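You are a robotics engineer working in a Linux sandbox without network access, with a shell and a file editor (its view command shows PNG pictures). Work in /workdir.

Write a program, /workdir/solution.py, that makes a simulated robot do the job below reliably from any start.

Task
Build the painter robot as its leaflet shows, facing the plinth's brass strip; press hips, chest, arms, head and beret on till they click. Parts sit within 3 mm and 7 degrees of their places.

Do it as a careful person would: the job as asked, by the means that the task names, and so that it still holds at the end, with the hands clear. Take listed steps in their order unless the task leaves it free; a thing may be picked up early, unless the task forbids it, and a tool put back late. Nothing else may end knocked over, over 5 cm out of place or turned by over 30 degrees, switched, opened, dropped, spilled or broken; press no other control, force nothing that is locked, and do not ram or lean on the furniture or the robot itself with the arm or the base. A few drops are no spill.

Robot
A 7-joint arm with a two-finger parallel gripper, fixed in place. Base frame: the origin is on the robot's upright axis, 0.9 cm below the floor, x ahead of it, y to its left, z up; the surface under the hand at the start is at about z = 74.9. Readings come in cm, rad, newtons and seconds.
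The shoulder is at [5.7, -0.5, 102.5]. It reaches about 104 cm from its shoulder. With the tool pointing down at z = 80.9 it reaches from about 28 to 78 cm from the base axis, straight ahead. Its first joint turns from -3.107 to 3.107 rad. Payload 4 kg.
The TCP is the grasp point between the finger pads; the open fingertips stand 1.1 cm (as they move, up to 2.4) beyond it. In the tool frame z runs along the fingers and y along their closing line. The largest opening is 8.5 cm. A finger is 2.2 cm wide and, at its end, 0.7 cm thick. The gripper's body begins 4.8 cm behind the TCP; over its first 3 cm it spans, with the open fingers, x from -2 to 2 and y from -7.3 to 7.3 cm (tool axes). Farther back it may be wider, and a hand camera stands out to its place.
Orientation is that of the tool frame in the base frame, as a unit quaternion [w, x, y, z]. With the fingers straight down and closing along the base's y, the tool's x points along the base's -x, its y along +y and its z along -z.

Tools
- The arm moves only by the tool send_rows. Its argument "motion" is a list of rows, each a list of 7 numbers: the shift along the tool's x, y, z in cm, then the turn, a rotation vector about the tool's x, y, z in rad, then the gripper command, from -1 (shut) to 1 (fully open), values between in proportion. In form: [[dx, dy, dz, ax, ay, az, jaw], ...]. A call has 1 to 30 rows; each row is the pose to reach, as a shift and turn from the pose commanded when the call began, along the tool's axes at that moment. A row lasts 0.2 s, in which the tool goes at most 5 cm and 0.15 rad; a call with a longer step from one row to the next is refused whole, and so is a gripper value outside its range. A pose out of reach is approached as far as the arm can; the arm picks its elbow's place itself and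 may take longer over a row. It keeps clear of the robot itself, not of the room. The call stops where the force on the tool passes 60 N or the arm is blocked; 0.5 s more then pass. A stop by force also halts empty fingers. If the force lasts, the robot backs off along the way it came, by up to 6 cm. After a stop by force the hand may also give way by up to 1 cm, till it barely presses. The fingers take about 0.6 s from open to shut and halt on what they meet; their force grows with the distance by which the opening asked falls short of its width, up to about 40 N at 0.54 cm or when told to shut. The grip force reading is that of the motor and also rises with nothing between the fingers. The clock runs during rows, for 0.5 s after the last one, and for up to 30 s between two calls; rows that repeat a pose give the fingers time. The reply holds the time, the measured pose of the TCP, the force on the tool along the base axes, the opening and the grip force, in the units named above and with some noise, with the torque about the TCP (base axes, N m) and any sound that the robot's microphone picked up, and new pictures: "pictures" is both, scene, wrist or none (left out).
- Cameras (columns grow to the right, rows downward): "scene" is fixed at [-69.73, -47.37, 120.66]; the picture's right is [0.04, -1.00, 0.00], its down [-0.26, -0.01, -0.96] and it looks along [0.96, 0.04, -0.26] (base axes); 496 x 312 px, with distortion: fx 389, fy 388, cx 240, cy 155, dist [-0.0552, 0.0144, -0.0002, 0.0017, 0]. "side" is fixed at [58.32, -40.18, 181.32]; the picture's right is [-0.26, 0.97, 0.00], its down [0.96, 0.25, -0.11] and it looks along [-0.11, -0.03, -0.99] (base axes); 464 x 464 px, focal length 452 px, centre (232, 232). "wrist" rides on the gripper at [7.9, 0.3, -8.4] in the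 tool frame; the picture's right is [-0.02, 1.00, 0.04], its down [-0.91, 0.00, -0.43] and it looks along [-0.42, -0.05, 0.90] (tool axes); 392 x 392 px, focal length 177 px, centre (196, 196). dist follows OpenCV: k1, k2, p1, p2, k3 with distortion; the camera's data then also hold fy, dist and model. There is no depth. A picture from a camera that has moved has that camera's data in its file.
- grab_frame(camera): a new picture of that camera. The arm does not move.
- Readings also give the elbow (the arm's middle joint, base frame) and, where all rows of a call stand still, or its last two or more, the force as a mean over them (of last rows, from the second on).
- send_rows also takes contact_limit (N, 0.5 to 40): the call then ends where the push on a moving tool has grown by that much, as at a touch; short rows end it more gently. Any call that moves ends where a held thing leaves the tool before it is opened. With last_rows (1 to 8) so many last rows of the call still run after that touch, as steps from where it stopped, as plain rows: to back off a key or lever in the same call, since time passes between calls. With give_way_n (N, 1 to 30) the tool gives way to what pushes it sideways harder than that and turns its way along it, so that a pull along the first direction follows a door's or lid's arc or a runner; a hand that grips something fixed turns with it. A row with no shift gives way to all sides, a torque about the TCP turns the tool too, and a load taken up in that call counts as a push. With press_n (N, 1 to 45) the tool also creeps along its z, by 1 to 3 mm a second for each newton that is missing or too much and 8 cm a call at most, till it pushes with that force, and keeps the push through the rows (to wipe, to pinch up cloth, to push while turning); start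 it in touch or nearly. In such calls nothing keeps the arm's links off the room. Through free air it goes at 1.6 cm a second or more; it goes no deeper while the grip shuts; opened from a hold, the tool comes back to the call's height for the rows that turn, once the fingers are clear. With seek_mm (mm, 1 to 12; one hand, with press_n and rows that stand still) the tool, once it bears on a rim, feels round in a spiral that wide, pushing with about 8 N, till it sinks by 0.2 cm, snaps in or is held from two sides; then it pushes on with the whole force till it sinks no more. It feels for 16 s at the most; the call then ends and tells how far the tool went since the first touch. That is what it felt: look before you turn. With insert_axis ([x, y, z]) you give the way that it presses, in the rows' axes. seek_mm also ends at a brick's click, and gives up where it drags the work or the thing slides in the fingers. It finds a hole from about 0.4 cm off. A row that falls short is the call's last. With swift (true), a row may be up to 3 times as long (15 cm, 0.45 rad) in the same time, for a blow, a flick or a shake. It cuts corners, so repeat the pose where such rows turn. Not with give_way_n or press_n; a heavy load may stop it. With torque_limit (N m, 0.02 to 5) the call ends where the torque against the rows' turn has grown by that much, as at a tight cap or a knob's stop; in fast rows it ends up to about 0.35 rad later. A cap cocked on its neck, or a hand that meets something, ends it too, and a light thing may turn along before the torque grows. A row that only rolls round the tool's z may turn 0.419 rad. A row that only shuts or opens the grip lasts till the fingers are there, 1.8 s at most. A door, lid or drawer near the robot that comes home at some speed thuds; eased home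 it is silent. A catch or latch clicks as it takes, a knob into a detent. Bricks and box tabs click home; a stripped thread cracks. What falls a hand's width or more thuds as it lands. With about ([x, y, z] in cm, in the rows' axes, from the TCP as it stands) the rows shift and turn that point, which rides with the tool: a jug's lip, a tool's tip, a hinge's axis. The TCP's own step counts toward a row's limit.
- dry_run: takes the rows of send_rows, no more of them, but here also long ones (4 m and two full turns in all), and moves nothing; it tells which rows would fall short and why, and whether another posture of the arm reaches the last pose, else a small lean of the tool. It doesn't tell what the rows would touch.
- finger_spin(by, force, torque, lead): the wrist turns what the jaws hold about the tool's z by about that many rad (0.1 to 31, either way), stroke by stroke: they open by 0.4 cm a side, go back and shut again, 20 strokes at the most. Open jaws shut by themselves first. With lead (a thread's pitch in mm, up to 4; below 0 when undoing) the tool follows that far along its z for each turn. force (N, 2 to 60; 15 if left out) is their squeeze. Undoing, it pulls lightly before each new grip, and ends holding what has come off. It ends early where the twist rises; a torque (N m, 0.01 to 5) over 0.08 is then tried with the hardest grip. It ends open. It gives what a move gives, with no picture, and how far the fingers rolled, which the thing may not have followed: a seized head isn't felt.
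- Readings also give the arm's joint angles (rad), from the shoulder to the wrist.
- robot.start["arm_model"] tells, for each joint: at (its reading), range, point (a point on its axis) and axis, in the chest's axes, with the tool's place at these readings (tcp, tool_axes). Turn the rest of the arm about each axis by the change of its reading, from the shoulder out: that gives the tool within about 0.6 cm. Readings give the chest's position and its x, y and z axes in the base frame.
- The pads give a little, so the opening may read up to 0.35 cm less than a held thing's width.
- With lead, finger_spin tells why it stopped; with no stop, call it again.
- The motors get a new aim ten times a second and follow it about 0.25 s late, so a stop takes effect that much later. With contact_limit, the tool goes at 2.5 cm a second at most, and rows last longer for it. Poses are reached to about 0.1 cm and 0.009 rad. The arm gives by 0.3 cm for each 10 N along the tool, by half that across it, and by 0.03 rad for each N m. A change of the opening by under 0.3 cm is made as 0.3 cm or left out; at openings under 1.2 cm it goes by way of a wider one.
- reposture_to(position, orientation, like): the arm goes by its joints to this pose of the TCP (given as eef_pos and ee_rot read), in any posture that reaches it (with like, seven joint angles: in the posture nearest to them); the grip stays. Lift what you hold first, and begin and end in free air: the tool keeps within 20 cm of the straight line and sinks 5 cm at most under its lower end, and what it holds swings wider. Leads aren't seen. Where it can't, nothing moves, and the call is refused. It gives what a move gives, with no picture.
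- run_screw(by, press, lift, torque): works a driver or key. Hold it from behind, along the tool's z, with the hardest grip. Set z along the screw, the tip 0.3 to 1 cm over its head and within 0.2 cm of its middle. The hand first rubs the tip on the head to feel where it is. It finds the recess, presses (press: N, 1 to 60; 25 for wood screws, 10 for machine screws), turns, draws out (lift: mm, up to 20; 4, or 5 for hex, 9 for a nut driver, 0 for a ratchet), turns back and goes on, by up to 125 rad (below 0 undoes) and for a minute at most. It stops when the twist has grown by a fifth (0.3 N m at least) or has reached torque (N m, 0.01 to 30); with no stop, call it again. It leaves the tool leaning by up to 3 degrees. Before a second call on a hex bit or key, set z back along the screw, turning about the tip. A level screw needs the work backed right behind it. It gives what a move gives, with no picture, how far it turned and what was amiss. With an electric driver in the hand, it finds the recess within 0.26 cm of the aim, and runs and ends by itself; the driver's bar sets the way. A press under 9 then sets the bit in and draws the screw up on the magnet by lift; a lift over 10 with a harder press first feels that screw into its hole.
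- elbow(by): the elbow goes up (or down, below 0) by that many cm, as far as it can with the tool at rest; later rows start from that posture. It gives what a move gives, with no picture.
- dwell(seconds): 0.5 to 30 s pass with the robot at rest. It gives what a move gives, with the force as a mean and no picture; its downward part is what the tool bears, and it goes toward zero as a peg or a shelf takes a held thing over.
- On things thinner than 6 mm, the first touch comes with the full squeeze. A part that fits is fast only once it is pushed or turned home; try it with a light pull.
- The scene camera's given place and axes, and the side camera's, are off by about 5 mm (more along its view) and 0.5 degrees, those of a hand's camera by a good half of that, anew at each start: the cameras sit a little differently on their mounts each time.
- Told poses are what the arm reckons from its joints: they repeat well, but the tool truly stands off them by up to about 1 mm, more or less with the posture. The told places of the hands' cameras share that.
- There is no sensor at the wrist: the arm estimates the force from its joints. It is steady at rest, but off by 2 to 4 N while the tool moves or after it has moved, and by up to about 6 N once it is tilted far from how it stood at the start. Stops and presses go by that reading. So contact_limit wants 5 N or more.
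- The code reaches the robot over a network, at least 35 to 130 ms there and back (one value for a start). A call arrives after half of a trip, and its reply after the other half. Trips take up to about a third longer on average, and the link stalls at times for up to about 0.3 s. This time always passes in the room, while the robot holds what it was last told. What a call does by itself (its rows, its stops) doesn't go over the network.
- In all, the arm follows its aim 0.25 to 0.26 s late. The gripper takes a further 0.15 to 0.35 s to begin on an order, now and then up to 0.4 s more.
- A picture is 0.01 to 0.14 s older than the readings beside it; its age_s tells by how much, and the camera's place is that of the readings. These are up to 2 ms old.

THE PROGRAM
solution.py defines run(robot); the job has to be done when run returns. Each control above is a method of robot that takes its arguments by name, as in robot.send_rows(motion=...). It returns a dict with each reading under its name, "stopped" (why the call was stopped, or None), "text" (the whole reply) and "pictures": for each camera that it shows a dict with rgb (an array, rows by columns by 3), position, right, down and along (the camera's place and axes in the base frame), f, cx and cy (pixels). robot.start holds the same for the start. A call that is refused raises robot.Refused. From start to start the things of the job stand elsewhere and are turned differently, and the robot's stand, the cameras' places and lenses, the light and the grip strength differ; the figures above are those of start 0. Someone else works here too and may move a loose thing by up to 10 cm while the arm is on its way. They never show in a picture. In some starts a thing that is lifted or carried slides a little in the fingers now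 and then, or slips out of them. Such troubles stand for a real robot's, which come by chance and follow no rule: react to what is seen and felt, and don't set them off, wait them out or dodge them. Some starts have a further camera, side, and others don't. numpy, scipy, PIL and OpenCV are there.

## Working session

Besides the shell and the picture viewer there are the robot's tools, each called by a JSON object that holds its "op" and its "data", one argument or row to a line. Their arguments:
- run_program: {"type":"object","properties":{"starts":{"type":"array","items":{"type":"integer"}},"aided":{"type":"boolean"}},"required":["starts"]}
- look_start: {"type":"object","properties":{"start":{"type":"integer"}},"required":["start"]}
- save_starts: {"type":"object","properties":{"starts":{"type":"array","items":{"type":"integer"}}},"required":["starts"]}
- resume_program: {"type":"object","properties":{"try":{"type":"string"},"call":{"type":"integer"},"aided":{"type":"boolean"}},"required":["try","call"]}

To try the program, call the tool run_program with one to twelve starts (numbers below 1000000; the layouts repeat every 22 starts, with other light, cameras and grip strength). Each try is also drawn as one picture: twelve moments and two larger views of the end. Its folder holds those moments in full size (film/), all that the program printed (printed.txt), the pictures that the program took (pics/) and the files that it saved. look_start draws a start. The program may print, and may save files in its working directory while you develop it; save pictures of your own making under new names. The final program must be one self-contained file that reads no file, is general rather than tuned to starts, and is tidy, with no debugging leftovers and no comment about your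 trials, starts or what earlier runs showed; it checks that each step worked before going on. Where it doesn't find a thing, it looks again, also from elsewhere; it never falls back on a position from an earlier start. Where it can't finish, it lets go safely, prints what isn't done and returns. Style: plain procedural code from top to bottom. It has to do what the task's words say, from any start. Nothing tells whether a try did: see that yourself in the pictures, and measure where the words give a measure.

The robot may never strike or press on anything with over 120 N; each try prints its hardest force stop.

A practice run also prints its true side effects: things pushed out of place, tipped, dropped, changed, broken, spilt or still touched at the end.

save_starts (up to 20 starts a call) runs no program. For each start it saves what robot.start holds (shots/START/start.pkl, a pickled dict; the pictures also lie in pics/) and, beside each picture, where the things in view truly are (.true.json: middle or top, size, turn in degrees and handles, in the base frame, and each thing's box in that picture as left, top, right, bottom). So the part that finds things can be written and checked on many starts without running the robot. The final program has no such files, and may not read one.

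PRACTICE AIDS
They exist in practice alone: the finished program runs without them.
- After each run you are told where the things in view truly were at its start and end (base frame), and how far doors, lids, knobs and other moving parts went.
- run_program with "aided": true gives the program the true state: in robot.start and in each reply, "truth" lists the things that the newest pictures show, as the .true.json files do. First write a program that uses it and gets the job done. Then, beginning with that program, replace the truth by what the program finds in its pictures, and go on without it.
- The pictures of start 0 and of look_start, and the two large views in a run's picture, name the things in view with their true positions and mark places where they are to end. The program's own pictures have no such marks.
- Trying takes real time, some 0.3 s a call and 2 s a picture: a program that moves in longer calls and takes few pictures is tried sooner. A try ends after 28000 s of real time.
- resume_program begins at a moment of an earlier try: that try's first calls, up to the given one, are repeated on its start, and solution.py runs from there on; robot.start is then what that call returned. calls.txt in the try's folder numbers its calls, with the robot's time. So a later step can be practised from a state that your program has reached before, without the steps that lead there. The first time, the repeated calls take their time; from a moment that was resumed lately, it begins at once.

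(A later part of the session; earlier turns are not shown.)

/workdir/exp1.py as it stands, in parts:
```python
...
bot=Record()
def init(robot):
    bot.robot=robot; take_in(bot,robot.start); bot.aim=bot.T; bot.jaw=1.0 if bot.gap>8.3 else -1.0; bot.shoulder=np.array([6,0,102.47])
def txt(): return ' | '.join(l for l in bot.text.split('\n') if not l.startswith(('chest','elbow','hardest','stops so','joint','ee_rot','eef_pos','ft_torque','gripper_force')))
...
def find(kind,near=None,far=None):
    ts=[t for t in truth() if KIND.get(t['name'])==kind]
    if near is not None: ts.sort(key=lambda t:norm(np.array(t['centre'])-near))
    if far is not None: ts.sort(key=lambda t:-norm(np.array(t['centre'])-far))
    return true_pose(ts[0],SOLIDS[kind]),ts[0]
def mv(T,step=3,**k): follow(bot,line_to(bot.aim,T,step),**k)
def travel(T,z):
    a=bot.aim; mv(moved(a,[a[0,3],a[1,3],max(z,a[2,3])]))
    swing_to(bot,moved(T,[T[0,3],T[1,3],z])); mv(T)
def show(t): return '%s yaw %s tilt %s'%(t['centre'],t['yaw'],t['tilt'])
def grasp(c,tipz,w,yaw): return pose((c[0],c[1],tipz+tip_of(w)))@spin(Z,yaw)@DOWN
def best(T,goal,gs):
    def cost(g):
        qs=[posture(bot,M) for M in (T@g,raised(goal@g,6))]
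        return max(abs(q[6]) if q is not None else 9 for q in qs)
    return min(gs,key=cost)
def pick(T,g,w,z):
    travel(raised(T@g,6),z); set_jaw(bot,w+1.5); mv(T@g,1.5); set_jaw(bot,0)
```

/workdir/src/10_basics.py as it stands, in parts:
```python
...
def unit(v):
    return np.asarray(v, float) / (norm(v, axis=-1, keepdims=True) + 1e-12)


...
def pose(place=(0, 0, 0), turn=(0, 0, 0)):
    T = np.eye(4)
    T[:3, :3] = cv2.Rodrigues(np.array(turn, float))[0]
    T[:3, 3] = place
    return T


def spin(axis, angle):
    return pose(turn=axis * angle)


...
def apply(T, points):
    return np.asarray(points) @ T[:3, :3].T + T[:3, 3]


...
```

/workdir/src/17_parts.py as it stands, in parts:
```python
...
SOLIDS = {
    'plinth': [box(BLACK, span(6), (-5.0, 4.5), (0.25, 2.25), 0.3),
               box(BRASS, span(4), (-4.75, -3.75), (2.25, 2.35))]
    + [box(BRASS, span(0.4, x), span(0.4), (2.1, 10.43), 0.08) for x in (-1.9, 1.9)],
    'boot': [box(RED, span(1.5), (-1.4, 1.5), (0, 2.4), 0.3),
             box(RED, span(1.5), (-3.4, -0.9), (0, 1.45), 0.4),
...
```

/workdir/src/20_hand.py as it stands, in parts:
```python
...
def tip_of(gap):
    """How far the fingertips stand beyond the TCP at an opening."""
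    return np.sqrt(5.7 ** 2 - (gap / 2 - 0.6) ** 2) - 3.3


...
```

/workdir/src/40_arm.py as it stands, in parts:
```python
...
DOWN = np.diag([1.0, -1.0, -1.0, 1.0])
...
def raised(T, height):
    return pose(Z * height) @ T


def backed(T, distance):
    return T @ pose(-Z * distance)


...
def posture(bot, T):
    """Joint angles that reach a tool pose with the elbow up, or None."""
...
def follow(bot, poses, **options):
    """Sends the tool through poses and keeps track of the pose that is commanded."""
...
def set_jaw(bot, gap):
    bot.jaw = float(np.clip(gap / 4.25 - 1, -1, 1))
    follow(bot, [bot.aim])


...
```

{"op": "run_program", "data": {
  "starts": [20],
  "aided": true
}}

```text
start 20: the program crashed; ended at 213 s after 174 calls; force stops 0; side effects: none; picture: runs/011_start20/film.png
truly, at the start (base frame, cm): maquette plinth middle [55.1, -22.3, 79.0], turned -27.0 degrees; robot boot middle [46.0, -6.3, 75.0], turned -99.0 degrees; robot leg middle [25.4, -24.3, 76.1], turned -120.0 degrees; robot boot middle [55.2, -12.2, 75.0], turned -55.0 degrees; robot leg middle [35.9, -24.1, 76.1], turned 5.0 degrees; ribbed waist ring middle [33.7, -20.1, 74.6], turned 65.0 degrees; robot collar middle [19.5, -31.9, 74.3], turned -162.0 degrees; tiny paint pot middle [40.2, -52.5, 75.0], turned 167.0 degrees; tiny paintbrush middle [59.2, 4.5, 77.6], turned -96.0 degrees; robot hip block middle [49.7, -40.4, 76.4], turned -52.0 degrees; robot chest middle [68.8, -15.7, 75.9], turned 112.0 degrees; robot arm with a fist middle [42.4, -43.5, 74.8], turned -104.0 degrees; robot arm with a flat hand middle [33.0, -31.1, 74.8], turned 132.0 degrees; robot head middle [64.9, -6.5, 76.2], turned -142.0 degrees; robot beret middle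 [45.2, -13.9, 74.9], turned 45.0 degrees; mini lamp middle [22.4, -60.0, 76.0], turned -148.0 degrees
truly, at the end (base frame, cm): maquette plinth middle [54.4, -22.1, 79.0], turned -27.0 degrees; robot boot middle [52.4, -21.8, 77.2], turned -27.0 degrees; robot leg middle [52.9, -21.0, 80.7], turned -122.0 degrees; robot boot middle [55.8, -23.5, 77.2], turned -27.0 degrees; robot leg middle [56.2, -22.7, 80.7], turned 6.0 degrees; ribbed waist ring middle [54.6, -21.7, 86.4], turned 67.0 degrees; robot collar middle [19.5, -31.9, 74.3], turned -162.0 degrees; tiny paint pot middle [40.2, -52.5, 75.0], turned 167.0 degrees; tiny paintbrush middle [59.2, 4.5, 77.6], turned -96.0 degrees; robot hip block middle [54.6, -21.8, 85.8], turned -27.0 degrees; robot chest middle [68.8, -15.7, 75.9], turned 112.0 degrees; robot arm with a fist middle [42.4, -43.5, 74.8], turned -104.0 degrees; robot arm with a flat hand middle [33.0, -31.1, 74.8], turned 132.0 degrees; robot head middle [64.9, -6.5, 76.2], turned -142.0 degrees; robot beret middle [45.2, -13.9, 74.9], turned 45.0 degrees; leaflet middle [66.9, -47.9, 87.1], turned -134.0 degrees
 -0.01, 4.8] | finger_gap: 4.87 | the tool went since the first touch: [-0.62, 0.03, -0.01]
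[-0.52 -0.22 -7.64] plinth [54.5, -22.3, 79.0] yaw -27.0 tilt 0
  -> [55.9, -23.7, 77.2] yaw -27.0 tilt 0 [-0.55 -0.18 -0.05]
leg [52.9, -21.2, 87.0] yaw -120.0 tilt 0 [-0.02  0.    6.25] time: 89.3
time: 101.3 | force: [0.5, -0.9, 0.8] | mean force: [-0.51, 0.51, 4.8] | finger_gap: 2.48 | the tool went since the first touch: [-0.11, 0.21, 0.0] | stopped in row 3: it sank and bears again, or is held from two sides; the commanded pose is now the measured one
[-0.16  0.15 -6.27] plinth [54.4, -22.1, 79.0] yaw -26.0 tilt 0
  -> [52.8, -21.0, 80.7] yaw -121.0 tilt 0 [-0.2   0.14 -0.05]
leg [56.3, -22.8, 87.0] yaw 7.0 tilt 0 [ 0.11 -0.05  6.25] time: 119.2
time: 129.9 | force: [1.0, 1.2, 0.6] | mean force: [-0.46, 0.62, 4.35] | finger_gap: 2.39 | the tool went since the first touch: [-0.11, 0.03, 0.01] | stopped in row 3: it sank and bears again, or is held from two sides; the commanded pose is now the measured one
[-0.15 -0.02 -6.26] plinth [54.4, -22.1, 79.0] yaw -26.0 tilt 0
  -> [56.2, -22.7, 80.7] yaw 7.0 tilt 0 [-0.02 -0.   -0.05]
hips [54.5, -21.9, 87.2] yaw -26.0 tilt 0 [ 0.   -0.02  1.55] time: 149.9
time: 168.1 | force: [1.1, -1.6, 9.6] | mean force: [1.7, -0.85, 7.04] | finger_gap: 3.59 | the tool went since the first touch: [-0.02, 0.08, -0.01]
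[-0.    0.03 -1.44] plinth [54.4, -22.1, 79.0] yaw -27.0 tilt 0
  -> [54.5, -21.8, 85.8] yaw -28.0 tilt 0 [-0.04  0.07  0.15]
ring [54.5, -21.9, 89.5] yaw 65.0 tilt 0 [-0.   -0.03  3.25] time: 189.3
time: 208.5 | force: [-14.0, -5.4, 11.7] | mean force: [-0.64, -1.02, 6.66] | finger_gap: 3.4 | the tool went since the first touch: [0.12, 0.24, 0.0]
[ 0.02  0.22 -3.19] plinth [54.4, -22.1, 79.0] yaw -27.0 tilt 0
  -> [54.6, -21.7, 86.4] yaw 67.0 tilt 0 [-0.    0.2   0.15]
None
Traceback (most recent call last):
  File "solution.py", line 21, in run
    travel(backed(T@g,6),tz+25); set_jaw(bot,3); mv(T@g,1.5); set_jaw(bot,0); print(txt())
    ~~~~~~^^^^^^^^^^^^^^^^^^^^^
  File "/workdir/exp1.py", line 23, in travel
    swing_to(bot,moved(T,[T[0,3],T[1,3],z])); mv(T)
    ~~~~~~~~^^^^^^^^^^^^^^^^^^^^^^^^^^^^^^^^
  File "<string>", line 83, in swing_to
AttributeError: 'NoneType' object has no attribute 'tolist'
```

```bash
cd /workdir && grep -n "168.1\|149.9" runs/011_start20/calls.txt; cat > solution.py <<'E'
import sys; sys.path.insert(0,'/workdir')
from exp1 import *
def tg(c,depth,w,yaw,tilt): return pose(c)@spin(Z,yaw)@DOWN@spin(Y,tilt)@pose((0,0,depth-tip_of(w)))
def press():
    z0=bot.T[2,3]; A=bot.aim
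    for k in range(14):
        follow(bot,[raised(A,-0.15*(k+1))]*2); print('   %.2f'%(z0-bot.T[2,3]),txt())
        if 'click' in bot.text or bot.force[2]>48 or bot.stopped: break
    mv(raised(bot.T,0.1))
def insert(H,depth):
    mv(raised(H,-depth-0.7),0.15,contact_limit=6)
    print('  down %.2f of %.2f'%(H[2,3]-bot.T[2,3]-0.4,depth),txt())
    if H[2,3]-bot.T[2,3]<0.8:
        follow(bot,[bot.aim]*3,press_n=8,seek_mm=4); print('  seek',txt())
def run(robot):
    init(robot)
    P,t=find('plinth'); tz=t['foot_top_z'][0]
    press(); set_jaw(bot,5); mv(raised(bot.aim,8)); print(show(find('hips')[1]))
    Y2=(0,PI); X2=(PI/2,-PI/2); ALL=np.arange(8)*PI/4
    steps=[('ring',(0,0,11.65),2.8,(0,0),0.3,3.35,ALL,0),
      ('chest',(0,0,13.25),1.2,(0,0),2.7,4.2,Y2,45),('fist',(-4.3,0,16.45),1.1,(0,-2.2),0.4,1.6,X2,45)]
    for kind,at,depth,c,tipz,w,yaws,force in steps[:2]:
        P,t=find('plinth'); P[2,3]=tz; goal=P@pose(at)
        T,t=find(kind,far=P[:3,3])
        if kind=='chest':
            for y,tl in ((PI/2,1.57),(PI/2,-1.57),(-PI/2,1.57),(-PI/2,-1.57)):
                g=tg((0,0,6.5),0.9,1.0,y,tl)
                if (T@g)[2,2]<0 and posture(bot,T@g) is not None and abs(posture(bot,T@g)[6])<1.6: break
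            pick(T,g,1.0,tz+25)
            spot=pose((42,-3,T[2,3]))@spin(Z,np.radians(-10))@spin(X,PI/2)
            travel(raised(spot@g,1.5),tz+25); print(show(find(kind)[1])); mv(raised(spot@g,-0.5),0.2,contact_limit=6); set_jaw(bot,3); mv(backed(bot.aim,5))
            T,t=find(kind); print(show(t))
            for y,tl in ((PI/2,0.72),(PI/2,-0.72),(-PI/2,0.72),(-PI/2,-0.72)):
                g=tg((0,0,6.6),0.6,1.0,y,tl)
                if (T@g)[2,2]<0 and (T@g)[2,0]>0: break
            print(posture(bot,T@g))
            travel(backed(T@g,6),tz+25); set_jaw(bot,3); mv(T@g,1.5); set_jaw(bot,0); print(txt())
            spot=pose((46,-3,tz))@spin(Z,PI/2-0.2)
            travel(raised(spot@g,1.5),tz+25); print(show(find(kind)[1])); mv(raised(spot@g,-0.5),0.2,contact_limit=6); print(txt()); set_jaw(bot,3); mv(backed(bot.aim,5))
            T,t=find(kind); print(show(t))
        if kind in('leg','ring'): T=pose(T[:3,3])@spin(Z,np.radians(t['yaw']*0-27))
        g=best(T,goal,[grasp(c,tipz,w,y) for y in yaws])
        pick(T,g,w,tz+28)
        H=raised(goal@g,depth+0.4)
        travel(H,tz+28)
        B,t=find(kind,near=H[:3,3]); print(kind,show(t),(inv(goal)@B)[:3,3].round(2),bot.text[:11].strip())
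        insert(H,depth)
        if force: press()
        print(((bot.T[:3,3]-H[:3,3])@P[:3,:3]).round(2),'plinth',show(find('plinth')[1]))
        set_jaw(bot,w+1.5); mv(raised(bot.aim,8))
        B,t=find(kind,near=goal[:3,3]); print('  ->',show(t),(inv(goal)@B)[:3,3].round(2))
E
```

```text
128:128 149.9 s send_rows
132:132 168.1 s send_rows
133:133 168.1 s grab_frame
```

{"op": "resume_program", "data": {
  "try": "011_start20",
  "call": 132,
  "aided": true
}}

```text
start 20: the program crashed; ended at 263 s after 81 calls; force stops 0; side effects: mq chest is still touched; picture: runs/012_start20/film.png
truly, at the start (base frame, cm): maquette plinth middle [55.1, -22.3, 79.0], turned -27.0 degrees; robot boot middle [46.0, -6.3, 75.0], turned -99.0 degrees; robot leg middle [25.4, -24.3, 76.1], turned -120.0 degrees; robot boot middle [55.2, -12.2, 75.0], turned -55.0 degrees; robot leg middle [35.9, -24.1, 76.1], turned 5.0 degrees; ribbed waist ring middle [33.7, -20.1, 74.6], turned 65.0 degrees; robot collar middle [19.5, -31.9, 74.3], turned -162.0 degrees; tiny paint pot middle [40.2, -52.5, 75.0], turned 167.0 degrees; tiny paintbrush middle [59.2, 4.5, 77.6], turned -96.0 degrees; robot hip block middle [49.7, -40.4, 76.4], turned -52.0 degrees; robot chest middle [68.8, -15.7, 75.9], turned 112.0 degrees; robot arm with a fist middle [42.4, -43.5, 74.8], turned -104.0 degrees; robot arm with a flat hand middle [33.0, -31.1, 74.8], turned 132.0 degrees; robot head middle [64.9, -6.5, 76.2], turned -142.0 degrees; robot beret middle [45.2, -13.9, 74.9], turned 45.0 degrees; mini lamp middle [22.4, -60.0, 76.0], turned -148.0 degrees
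truly, at the end (base frame, cm): maquette plinth middle [54.4, -22.1, 79.0], turned -27.0 degrees; robot boot middle [52.4, -21.8, 77.2], turned -27.0 degrees; robot leg middle [52.9, -21.0, 80.7], turned -122.0 degrees; robot boot middle [55.8, -23.5, 77.2], turned -27.0 degrees; robot leg middle [56.2, -22.7, 80.7], turned 6.0 degrees; ribbed waist ring middle [54.6, -21.9, 86.2], turned 65.0 degrees; robot collar middle [19.5, -31.9, 74.3], turned -162.0 degrees; tiny paint pot middle [40.2, -52.5, 75.0], turned 167.0 degrees; tiny paintbrush middle [59.2, 4.5, 77.6], turned -96.0 degrees; robot hip block middle [54.5, -21.9, 85.6], turned -28.0 degrees; robot chest middle [41.4, -6.8, 97.6], turned -10.0 degrees; robot arm with a fist middle [42.4, -43.5, 74.8], turned -104.0 degrees; robot arm with a flat hand middle [33.0, -31.1, 74.8], turned 132.0 degrees; robot head middle [64.9, -6.5, 76.2], turned -142.0 degrees; robot beret middle [45.2, -13.9, 74.9], turned 45.0 degrees; brush stand middle [59.1, 7.5, 74.8], turned 80.0 degrees
   0.00 time: 169.2 | force: [0.1, -1.4, 12.9] | finger_gap: 3.59
   0.01 time: 170.2 | force: [-0.3, -1.3, 14.6] | finger_gap: 3.59
   0.01 time: 171.1 | force: [-1.0, -1.1, 17.8] | finger_gap: 3.59
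   0.01 time: 172.1 | force: [-2.1, -0.7, 19.6] | finger_gap: 3.59
   0.01 time: 173.1 | force: [-2.7, -0.3, 21.5] | finger_gap: 3.59
   0.02 time: 174.0 | force: [-3.5, 0.0, 24.6] | finger_gap: 3.59
   0.02 time: 175.0 | force: [-4.3, 0.4, 26.3] | finger_gap: 3.59
   0.03 time: 176.0 | force: [-5.3, 0.8, 29.6] | finger_gap: 3.59
   0.03 time: 176.9 | force: [-5.6, 1.1, 31.1] | finger_gap: 3.59
   0.13 time: 177.9 | force: [-7.0, 2.0, 33.4] | finger_gap: 3.59 | heard: snap
   0.13 time: 178.8 | force: [-8.2, 2.8, 36.6] | finger_gap: 3.59
   0.13 time: 179.8 | force: [-8.2, 2.8, 37.7] | finger_gap: 3.59
   0.14 time: 180.8 | force: [-9.0, 3.1, 39.6] | finger_gap: 3.59
   0.17 time: 181.8 | force: [-10.7, 3.8, 42.3] | finger_gap: 3.59
[54.5, -21.9, 85.6] yaw -28.0 tilt 0
ring [54.5, -21.9, 89.3] yaw 65.0 tilt 0 [-0.   -0.03  3.05] time: 203.7
  down 2.77 of 2.80 time: 209.2 | force: [-0.5, -0.6, 1.4] | finger_gap: 3.4 | stopped in row 24: the force on the tool changed by as much as was asked; the commanded pose now lies on the row's line, as far along as the tool got
[-0.02  0.   -3.17] plinth [54.4, -22.1, 79.0] yaw -27.0 tilt 0
  -> [54.6, -21.9, 86.2] yaw 65.0 tilt 0 [ 0.09  0.02 -0.05]
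[41.3, -6.7, 77.4] yaw -10.0 tilt 90
[41.4, -6.7, 75.9] yaw -10.0 tilt 90
[-0.83479048  0.95352422  0.          1.82012724 -0.72709846  1.10470572
  2.81794978]
time: 260.2 | force: [0.1, 0.0, -2.0] | mean force: [-0.1, 0.23, -2.14] | finger_gap: 1.01
Traceback (most recent call last):
  File "solution.py", line 39, in run
    travel(raised(spot@g,1.5),tz+25); print(show(find(kind)[1])); mv(raised(spot@g,-0.5),0.2,contact_limit=6); print(txt()); set_jaw(bot,3); mv(backed(bot.aim,5))
    ~~~~~~^^^^^^^^^^^^^^^^^^^^^^^^^^
  File "/workdir/exp1.py", line 23, in travel
    swing_to(bot,moved(T,[T[0,3],T[1,3],z])); mv(T)
    ~~~~~~~~^^^^^^^^^^^^^^^^^^^^^^^^^^^^^^^^
  File "<string>", line 83, in swing_to
AttributeError: 'NoneType' object has no attribute 'tolist'
```

```bash
cd /workdir && cat runs/012*/printed.txt | sed 's/time: [0-9.]* | force: \[[^]]*\] |//' | cut -c1-170
```

```text
   0.00  finger_gap: 3.59
   0.01  finger_gap: 3.59
   0.01  finger_gap: 3.59
   0.01  finger_gap: 3.59
   0.01  finger_gap: 3.59
   0.02  finger_gap: 3.59
   0.02  finger_gap: 3.59
   0.03  finger_gap: 3.59
   0.03  finger_gap: 3.59
   0.13  finger_gap: 3.59 | heard: snap
   0.13  finger_gap: 3.59
   0.13  finger_gap: 3.59
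   0.14  finger_gap: 3.59
   0.17  finger_gap: 3.59
[54.5, -21.9, 85.6] yaw -28.0 tilt 0
ring [54.5, -21.9, 89.3] yaw 65.0 tilt 0 [-0.   -0.03  3.05] time: 203.7
  down 2.77 of 2.80  finger_gap: 3.4 | stopped in row 24: the force on the tool changed by as much as was asked; the commanded pose now lies on the row's line, as far alo
[-0.02  0.   -3.17] plinth [54.4, -22.1, 79.0] yaw -27.0 tilt 0
  -> [54.6, -21.9, 86.2] yaw 65.0 tilt 0 [ 0.09  0.02 -0.05]
[41.3, -6.7, 77.4] yaw -10.0 tilt 90
[41.4, -6.7, 75.9] yaw -10.0 tilt 90
[-0.83479048  0.95352422  0.          1.82012724 -0.72709846  1.10470572
  2.81794978]
 mean force: [-0.1, 0.23, -2.14] | finger_gap: 1.01
Traceback (most recent call last):
  File "solution.py", line 39, in run
    travel(raised(spot@g,1.5),tz+25); print(show(find(kind)[1])); mv(raised(spot@g,-0.5),0.2,contact_limit=6); print(txt()); set_jaw(bot,3); mv(backed(bot.aim,5))
    ~~~~~~^^^^^^^^^^^^^^^^^^^^^^^^^^
  File "/workdir/exp1.py", line 23, in travel
    swing_to(bot,moved(T,[T[0,3],T[1,3],z])); mv(T)
    ~~~~~~~~^^^^^^^^^^^^^^^^^^^^^^^^^^^^^^^^
  File "<string>", line 83, in swing_to
AttributeError: 'NoneType' object has no attribute 'tolist'
```

```bash
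cd /workdir
python - <<'E'
import re
s=open('/workdir/src/17_parts.py').read()
s+='''

# Where the jaws can hold a part: point, closing axis, width, and the cost of using that grip
# on the table and on the figure.
NEVER = np.inf
ARM_GRIPS = [((0, -3.45, 0.8), X, 1.6, 0, 0), ((0, -2.6, 0.8), X, 1.6, 0, NEVER),
             ((0, 0, 1.0), X, 2.2, 0.3, NEVER), ((0, -2.7, 0.8), Z, 1.6, 0, NEVER)]
GRIPS = {
    'boot': [((0, -0.95, 0.75), Y, 4.9, 0, 0), ((0, -0.2, 1.15), X, 3.0, 0, NEVER),
             ((0, 0, 1.2), Z, 2.4, 0, NEVER)],
    'leg': [((0, 0, 3.3), X, 2.45, 0, 0), ((0, 0, 2.3), Z, 4.6, 0.3, NEVER)],
    'hips': [((0, 0, 1.2), Y, 3.6, 0, 0), ((0, 0, 1.2), X, 7.0, 0.1, 0.1),
             ((0, 0, 3.9), X, 1.0, 0.3, 1), ((0, 0, 2.6), Z, 5.2, 0.3, NEVER)],
    'ring': [((0, 0, 0.8), X, 3.35, 0, 0), ((0, 0, 0.8), Z, 1.6, 0, NEVER)],
    'chest': [((0, 0, 3.7), Y, 4.2, 0, 0), ((0, 0, 6.5), X, 1.0, 0.2, 1),
              ((0, 0, 0.75), X, 5.8, 0.3, NEVER), ((1.8, 0, 2.6), Z, 5.2, 0.1, NEVER),
              ((-1.8, 0, 2.6), Z, 5.2, 0.1, NEVER)],
    'fist': ARM_GRIPS + [((0, -2.7, 0.8), Y, 7.75, 0.8, NEVER)],
    'palm': ARM_GRIPS,
    'collar': [((0, 0, 0.48), X, 3.5, 0, 0), ((0, 0, 0.5), Z, 1.0, 0, NEVER)],
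    'head': [((0, 0, 2.3), Y, 4.0, 0, 0), ((0, 0, 2.2), X, 5.4, 0.2, 0.3),
             ((0, 0, 2.4), Z, 4.8, 0.3, NEVER)],
    'beret': [((0, 0, 0.48), X, 4.9, 0, 0), ((0, 0, 1.1), Z, 2.2, 1, NEVER)],
    'pot': [((0, 0, 1.3), X, 2.2, 0, 0), ((0, 0, 1.2), Z, 2.4, 0, NEVER)],
    'brush': [((0, 0, 4.0), X, 1.3, 0, 0)]}
ROUND = ('leg', 'ring', 'collar', 'beret', 'pot', 'brush', 'stand')
EITHER_WAY_UP = {'leg': 4.6, 'ring': 1.6}


def leaflet_step(name, kind, seat, depth, onto, clicks=False, slides=0.0):
    """A part's seat on the plinth, how deep it goes on, and the step whose part carries it."""
    return Record(name=name, kind=kind, seat=pose(seat), depth=depth, onto=onto, clicks=clicks,
                  slides=slides)


STEPS = [leaflet_step('right boot', 'boot', (-1.9, 0, 2.25), 8.18, 'plinth', slides=1.5),
         leaflet_step('left boot', 'boot', (1.9, 0, 2.25), 8.18, 'plinth', slides=1.5),
         leaflet_step('right leg', 'leg', (-1.9, 0, 4.65), 5.78, 'plinth'),
         leaflet_step('left leg', 'leg', (1.9, 0, 4.65), 5.78, 'plinth'),
         leaflet_step('hips', 'hips', (0, 0, 9.25), 1.18, 'plinth', True),
         leaflet_step('waist ring', 'ring', (0, 0, 11.65), 2.8, 'hips'),
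         leaflet_step('chest', 'chest', (0, 0, 13.25), 1.2, 'hips', True),
         leaflet_step('arm with the fist', 'fist', (-4.3, 0, 16.45), 1.08, 'chest', True),
         leaflet_step('arm with the flat hand', 'palm', (4.3, 0, 16.45), 1.08, 'chest', True),
         leaflet_step('collar', 'collar', (0, 0, 18.45), 2.2, 'chest'),
         leaflet_step('head', 'head', (0, 0, 19.45), 1.2, 'chest', True),
         leaflet_step('beret', 'beret', (0, 0, 23.5), 0.75, 'head', True),
         leaflet_step('paint pot', 'pot', (4.3, -5.8, 17.22), 0.63, 'arm with the flat hand'),
         leaflet_step('brush', 'brush', (-4.3, -5.4, 16.65), 1.55, 'arm with the fist')]


@functools.lru_cache(maxsize=None)
def skin(kind):
    """Points spread over a part's surface."""
    clouds = []
    for piece in SOLIDS[kind]:
        if piece.half.min() > 0.02:
            axes = [np.linspace(-h, h, int(h / 0.3) + 2) for h in piece.half]
            grid = np.stack(np.meshgrid(*axes), -1).reshape(-1, 3)
            grid = grid[np.isclose(abs(grid), piece.half).any(1)] + piece.middle
            for _ in range(3):
                beyond = grid @ piece.planes[:, :3].T + piece.planes[:, 3]
                grid -= piece.planes[beyond.argmax(1), :3] * np.maximum(beyond.max(1), 0)[:, None]
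            clouds.append(grid)
    return np.concatenate(clouds)


@functools.lru_cache(maxsize=None)
def centre_of(kind):
    return np.average([piece.middle for piece in SOLIDS[kind]], axis=0,
                      weights=[piece.half.prod() for piece in SOLIDS[kind]])


def place_of(thing):
    return apply(thing.T, centre_of(thing.kind))


@functools.lru_cache(maxsize=None)
def rests(kind):
    """The ways a part can lie with its centre over the origin, upright first."""
    points = np.concatenate([piece.points for piece in SOLIDS[kind] if piece.half.min() > 0.02])
    points = points - centre_of(kind)
    hull = ConvexHull(points)
    faces = np.unique(np.round(hull.equations, 4), axis=0)
    found = [Record(T=pose(-centre_of(kind) * (1, 1, 0)), firm=kind != 'brush')]
    for face in faces[np.argsort(-faces[:, 3])] if kind in GRIPS else []:
        up = -unit(face[:3])
        around = unit(np.cross(up, unit(hull.points[hull.vertices]) + 1e-3))
        rise = [(-(unit(up + lean * around) @ points.T).min(1)).min() + face[3]
                for lean in (0.08, 0.4)]
        if kind in ROUND:
            up = np.array([0, norm(up[:2]), abs(up[2]) if kind in EITHER_WAY_UP else up[2]])
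        if rise[0] > -1e-3 and all(up @ rest.T[2, :3] < 0.94 for rest in found):
            T = spin(unit(np.cross(up, Z) + 1e-6 * X), np.arccos(np.clip(up[2], -1, 1)))
            found.append(Record(T=pose(-Z * face[3]) @ T @ pose(-centre_of(kind)),
                                firm=rise[1] > -0.01))
    return found
'''
open('/workdir/src/17_parts.py','w').write(s)
E
cat > t.py <<'E'
from geo import *
exec(open('/workdir/src/17_parts.py').read())
for k in SOLIDS:
    print(k,len(skin(k)),[(tuple(r.T[2,:3].round(2).tolist()),bool(r.firm)) for r in rests(k)])
E
python t.py
```

```text
plinth 1264 [((0.0, 0.0, 1.0), True)]
boot 314 [((0.0, 0.0, 1.0), True), ((0.0, 0.0, -1.0), True), ((0.0, 0.45, -0.9), True), ((1.0, 0.0, 0.0), True), ((-1.0, 0.0, 0.0), True), ((0.0, -1.0, 0.0), True)]
leg 336 [((0.0, 0.0, 1.0), True), ((0.0, 1.0, 0.03), True)]
hips 348 [((0.0, 0.0, 1.0), True), ((0.0, 1.0, 0.0), True), ((0.0, -1.0, 0.0), True), ((-0.7, 0.0, -0.72), True), ((0.7, 0.0, -0.72), True), ((1.0, 0.0, 0.0), True), ((-1.0, 0.0, 0.0), True), ((0.0, 0.0, -1.0), False)]
ring 146 [((0.0, 0.0, 1.0), True), ((0.0, 1.0, 0.0), True)]
chest 792 [((0.0, 0.0, 1.0), True), ((0.0, 1.0, 0.0), True), ((0.0, -1.0, 0.0), True), ((-0.57, -0.32, -0.76), False), ((0.57, 0.32, -0.76), False), ((0.57, -0.32, -0.76), False), ((-0.57, 0.32, -0.76), False), ((0.0, 0.0, -1.0), False), ((1.0, 0.0, 0.0), False), ((-1.0, 0.0, 0.0), False)]
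fist 314 [((0.0, 0.0, 1.0), True), ((0.0, 0.04, -1.0), True), ((1.0, -0.02, 0.0), True), ((-1.0, -0.02, 0.0), True), ((0.0, -1.0, 0.0), True)]
palm 320 [((0.0, 0.0, 1.0), True), ((0.0, 0.11, -0.99), True), ((1.0, -0.04, 0.0), True), ((-1.0, -0.04, 0.0), True), ((0.0, -1.0, 0.0), False)]
collar 156 [((0.0, 0.0, 1.0), True), ((0.0, 0.0, -1.0), True), ((0.0, 1.0, 0.1), True)]
head 498 [((0.0, 0.0, 1.0), True), ((0.0, 1.0, 0.0), True), ((0.0, -1.0, 0.0), True), ((0.0, 0.51, -0.86), True), ((0.0, -0.51, -0.86), True), ((0.42, 0.0, -0.91), True), ((-0.42, 0.0, -0.91), True), ((-1.0, 0.0, 0.0), True), ((1.0, 0.0, 0.0), True), ((0.0, 0.0, -1.0), False), ((0.94, 0.34, 0.0), False), ((-0.94, 0.34, 0.0), False), ((0.94, -0.34, 0.0), False), ((-0.94, -0.34, 0.0), False), ((0.92, 0.0, -0.39), False), ((-0.92, 0.0, -0.39), False)]
beret 284 [((0.0, 0.0, 1.0), True), ((0.0, 0.48, -0.88), True), ((0.0, 0.0, -1.0), False), ((0.0, 0.99, 0.11), False)]
pot 114 [((0.0, 0.0, 1.0), True), ((0.0, 1.0, 0.0), True), ((0.0, 0.0, -1.0), True)]
brush 226 [((0.0, 0.0, 1.0), False), ((0.0, 1.0, 0.01), True)]
stand 212 [((0.0, 0.0, 1.0), True)]
```

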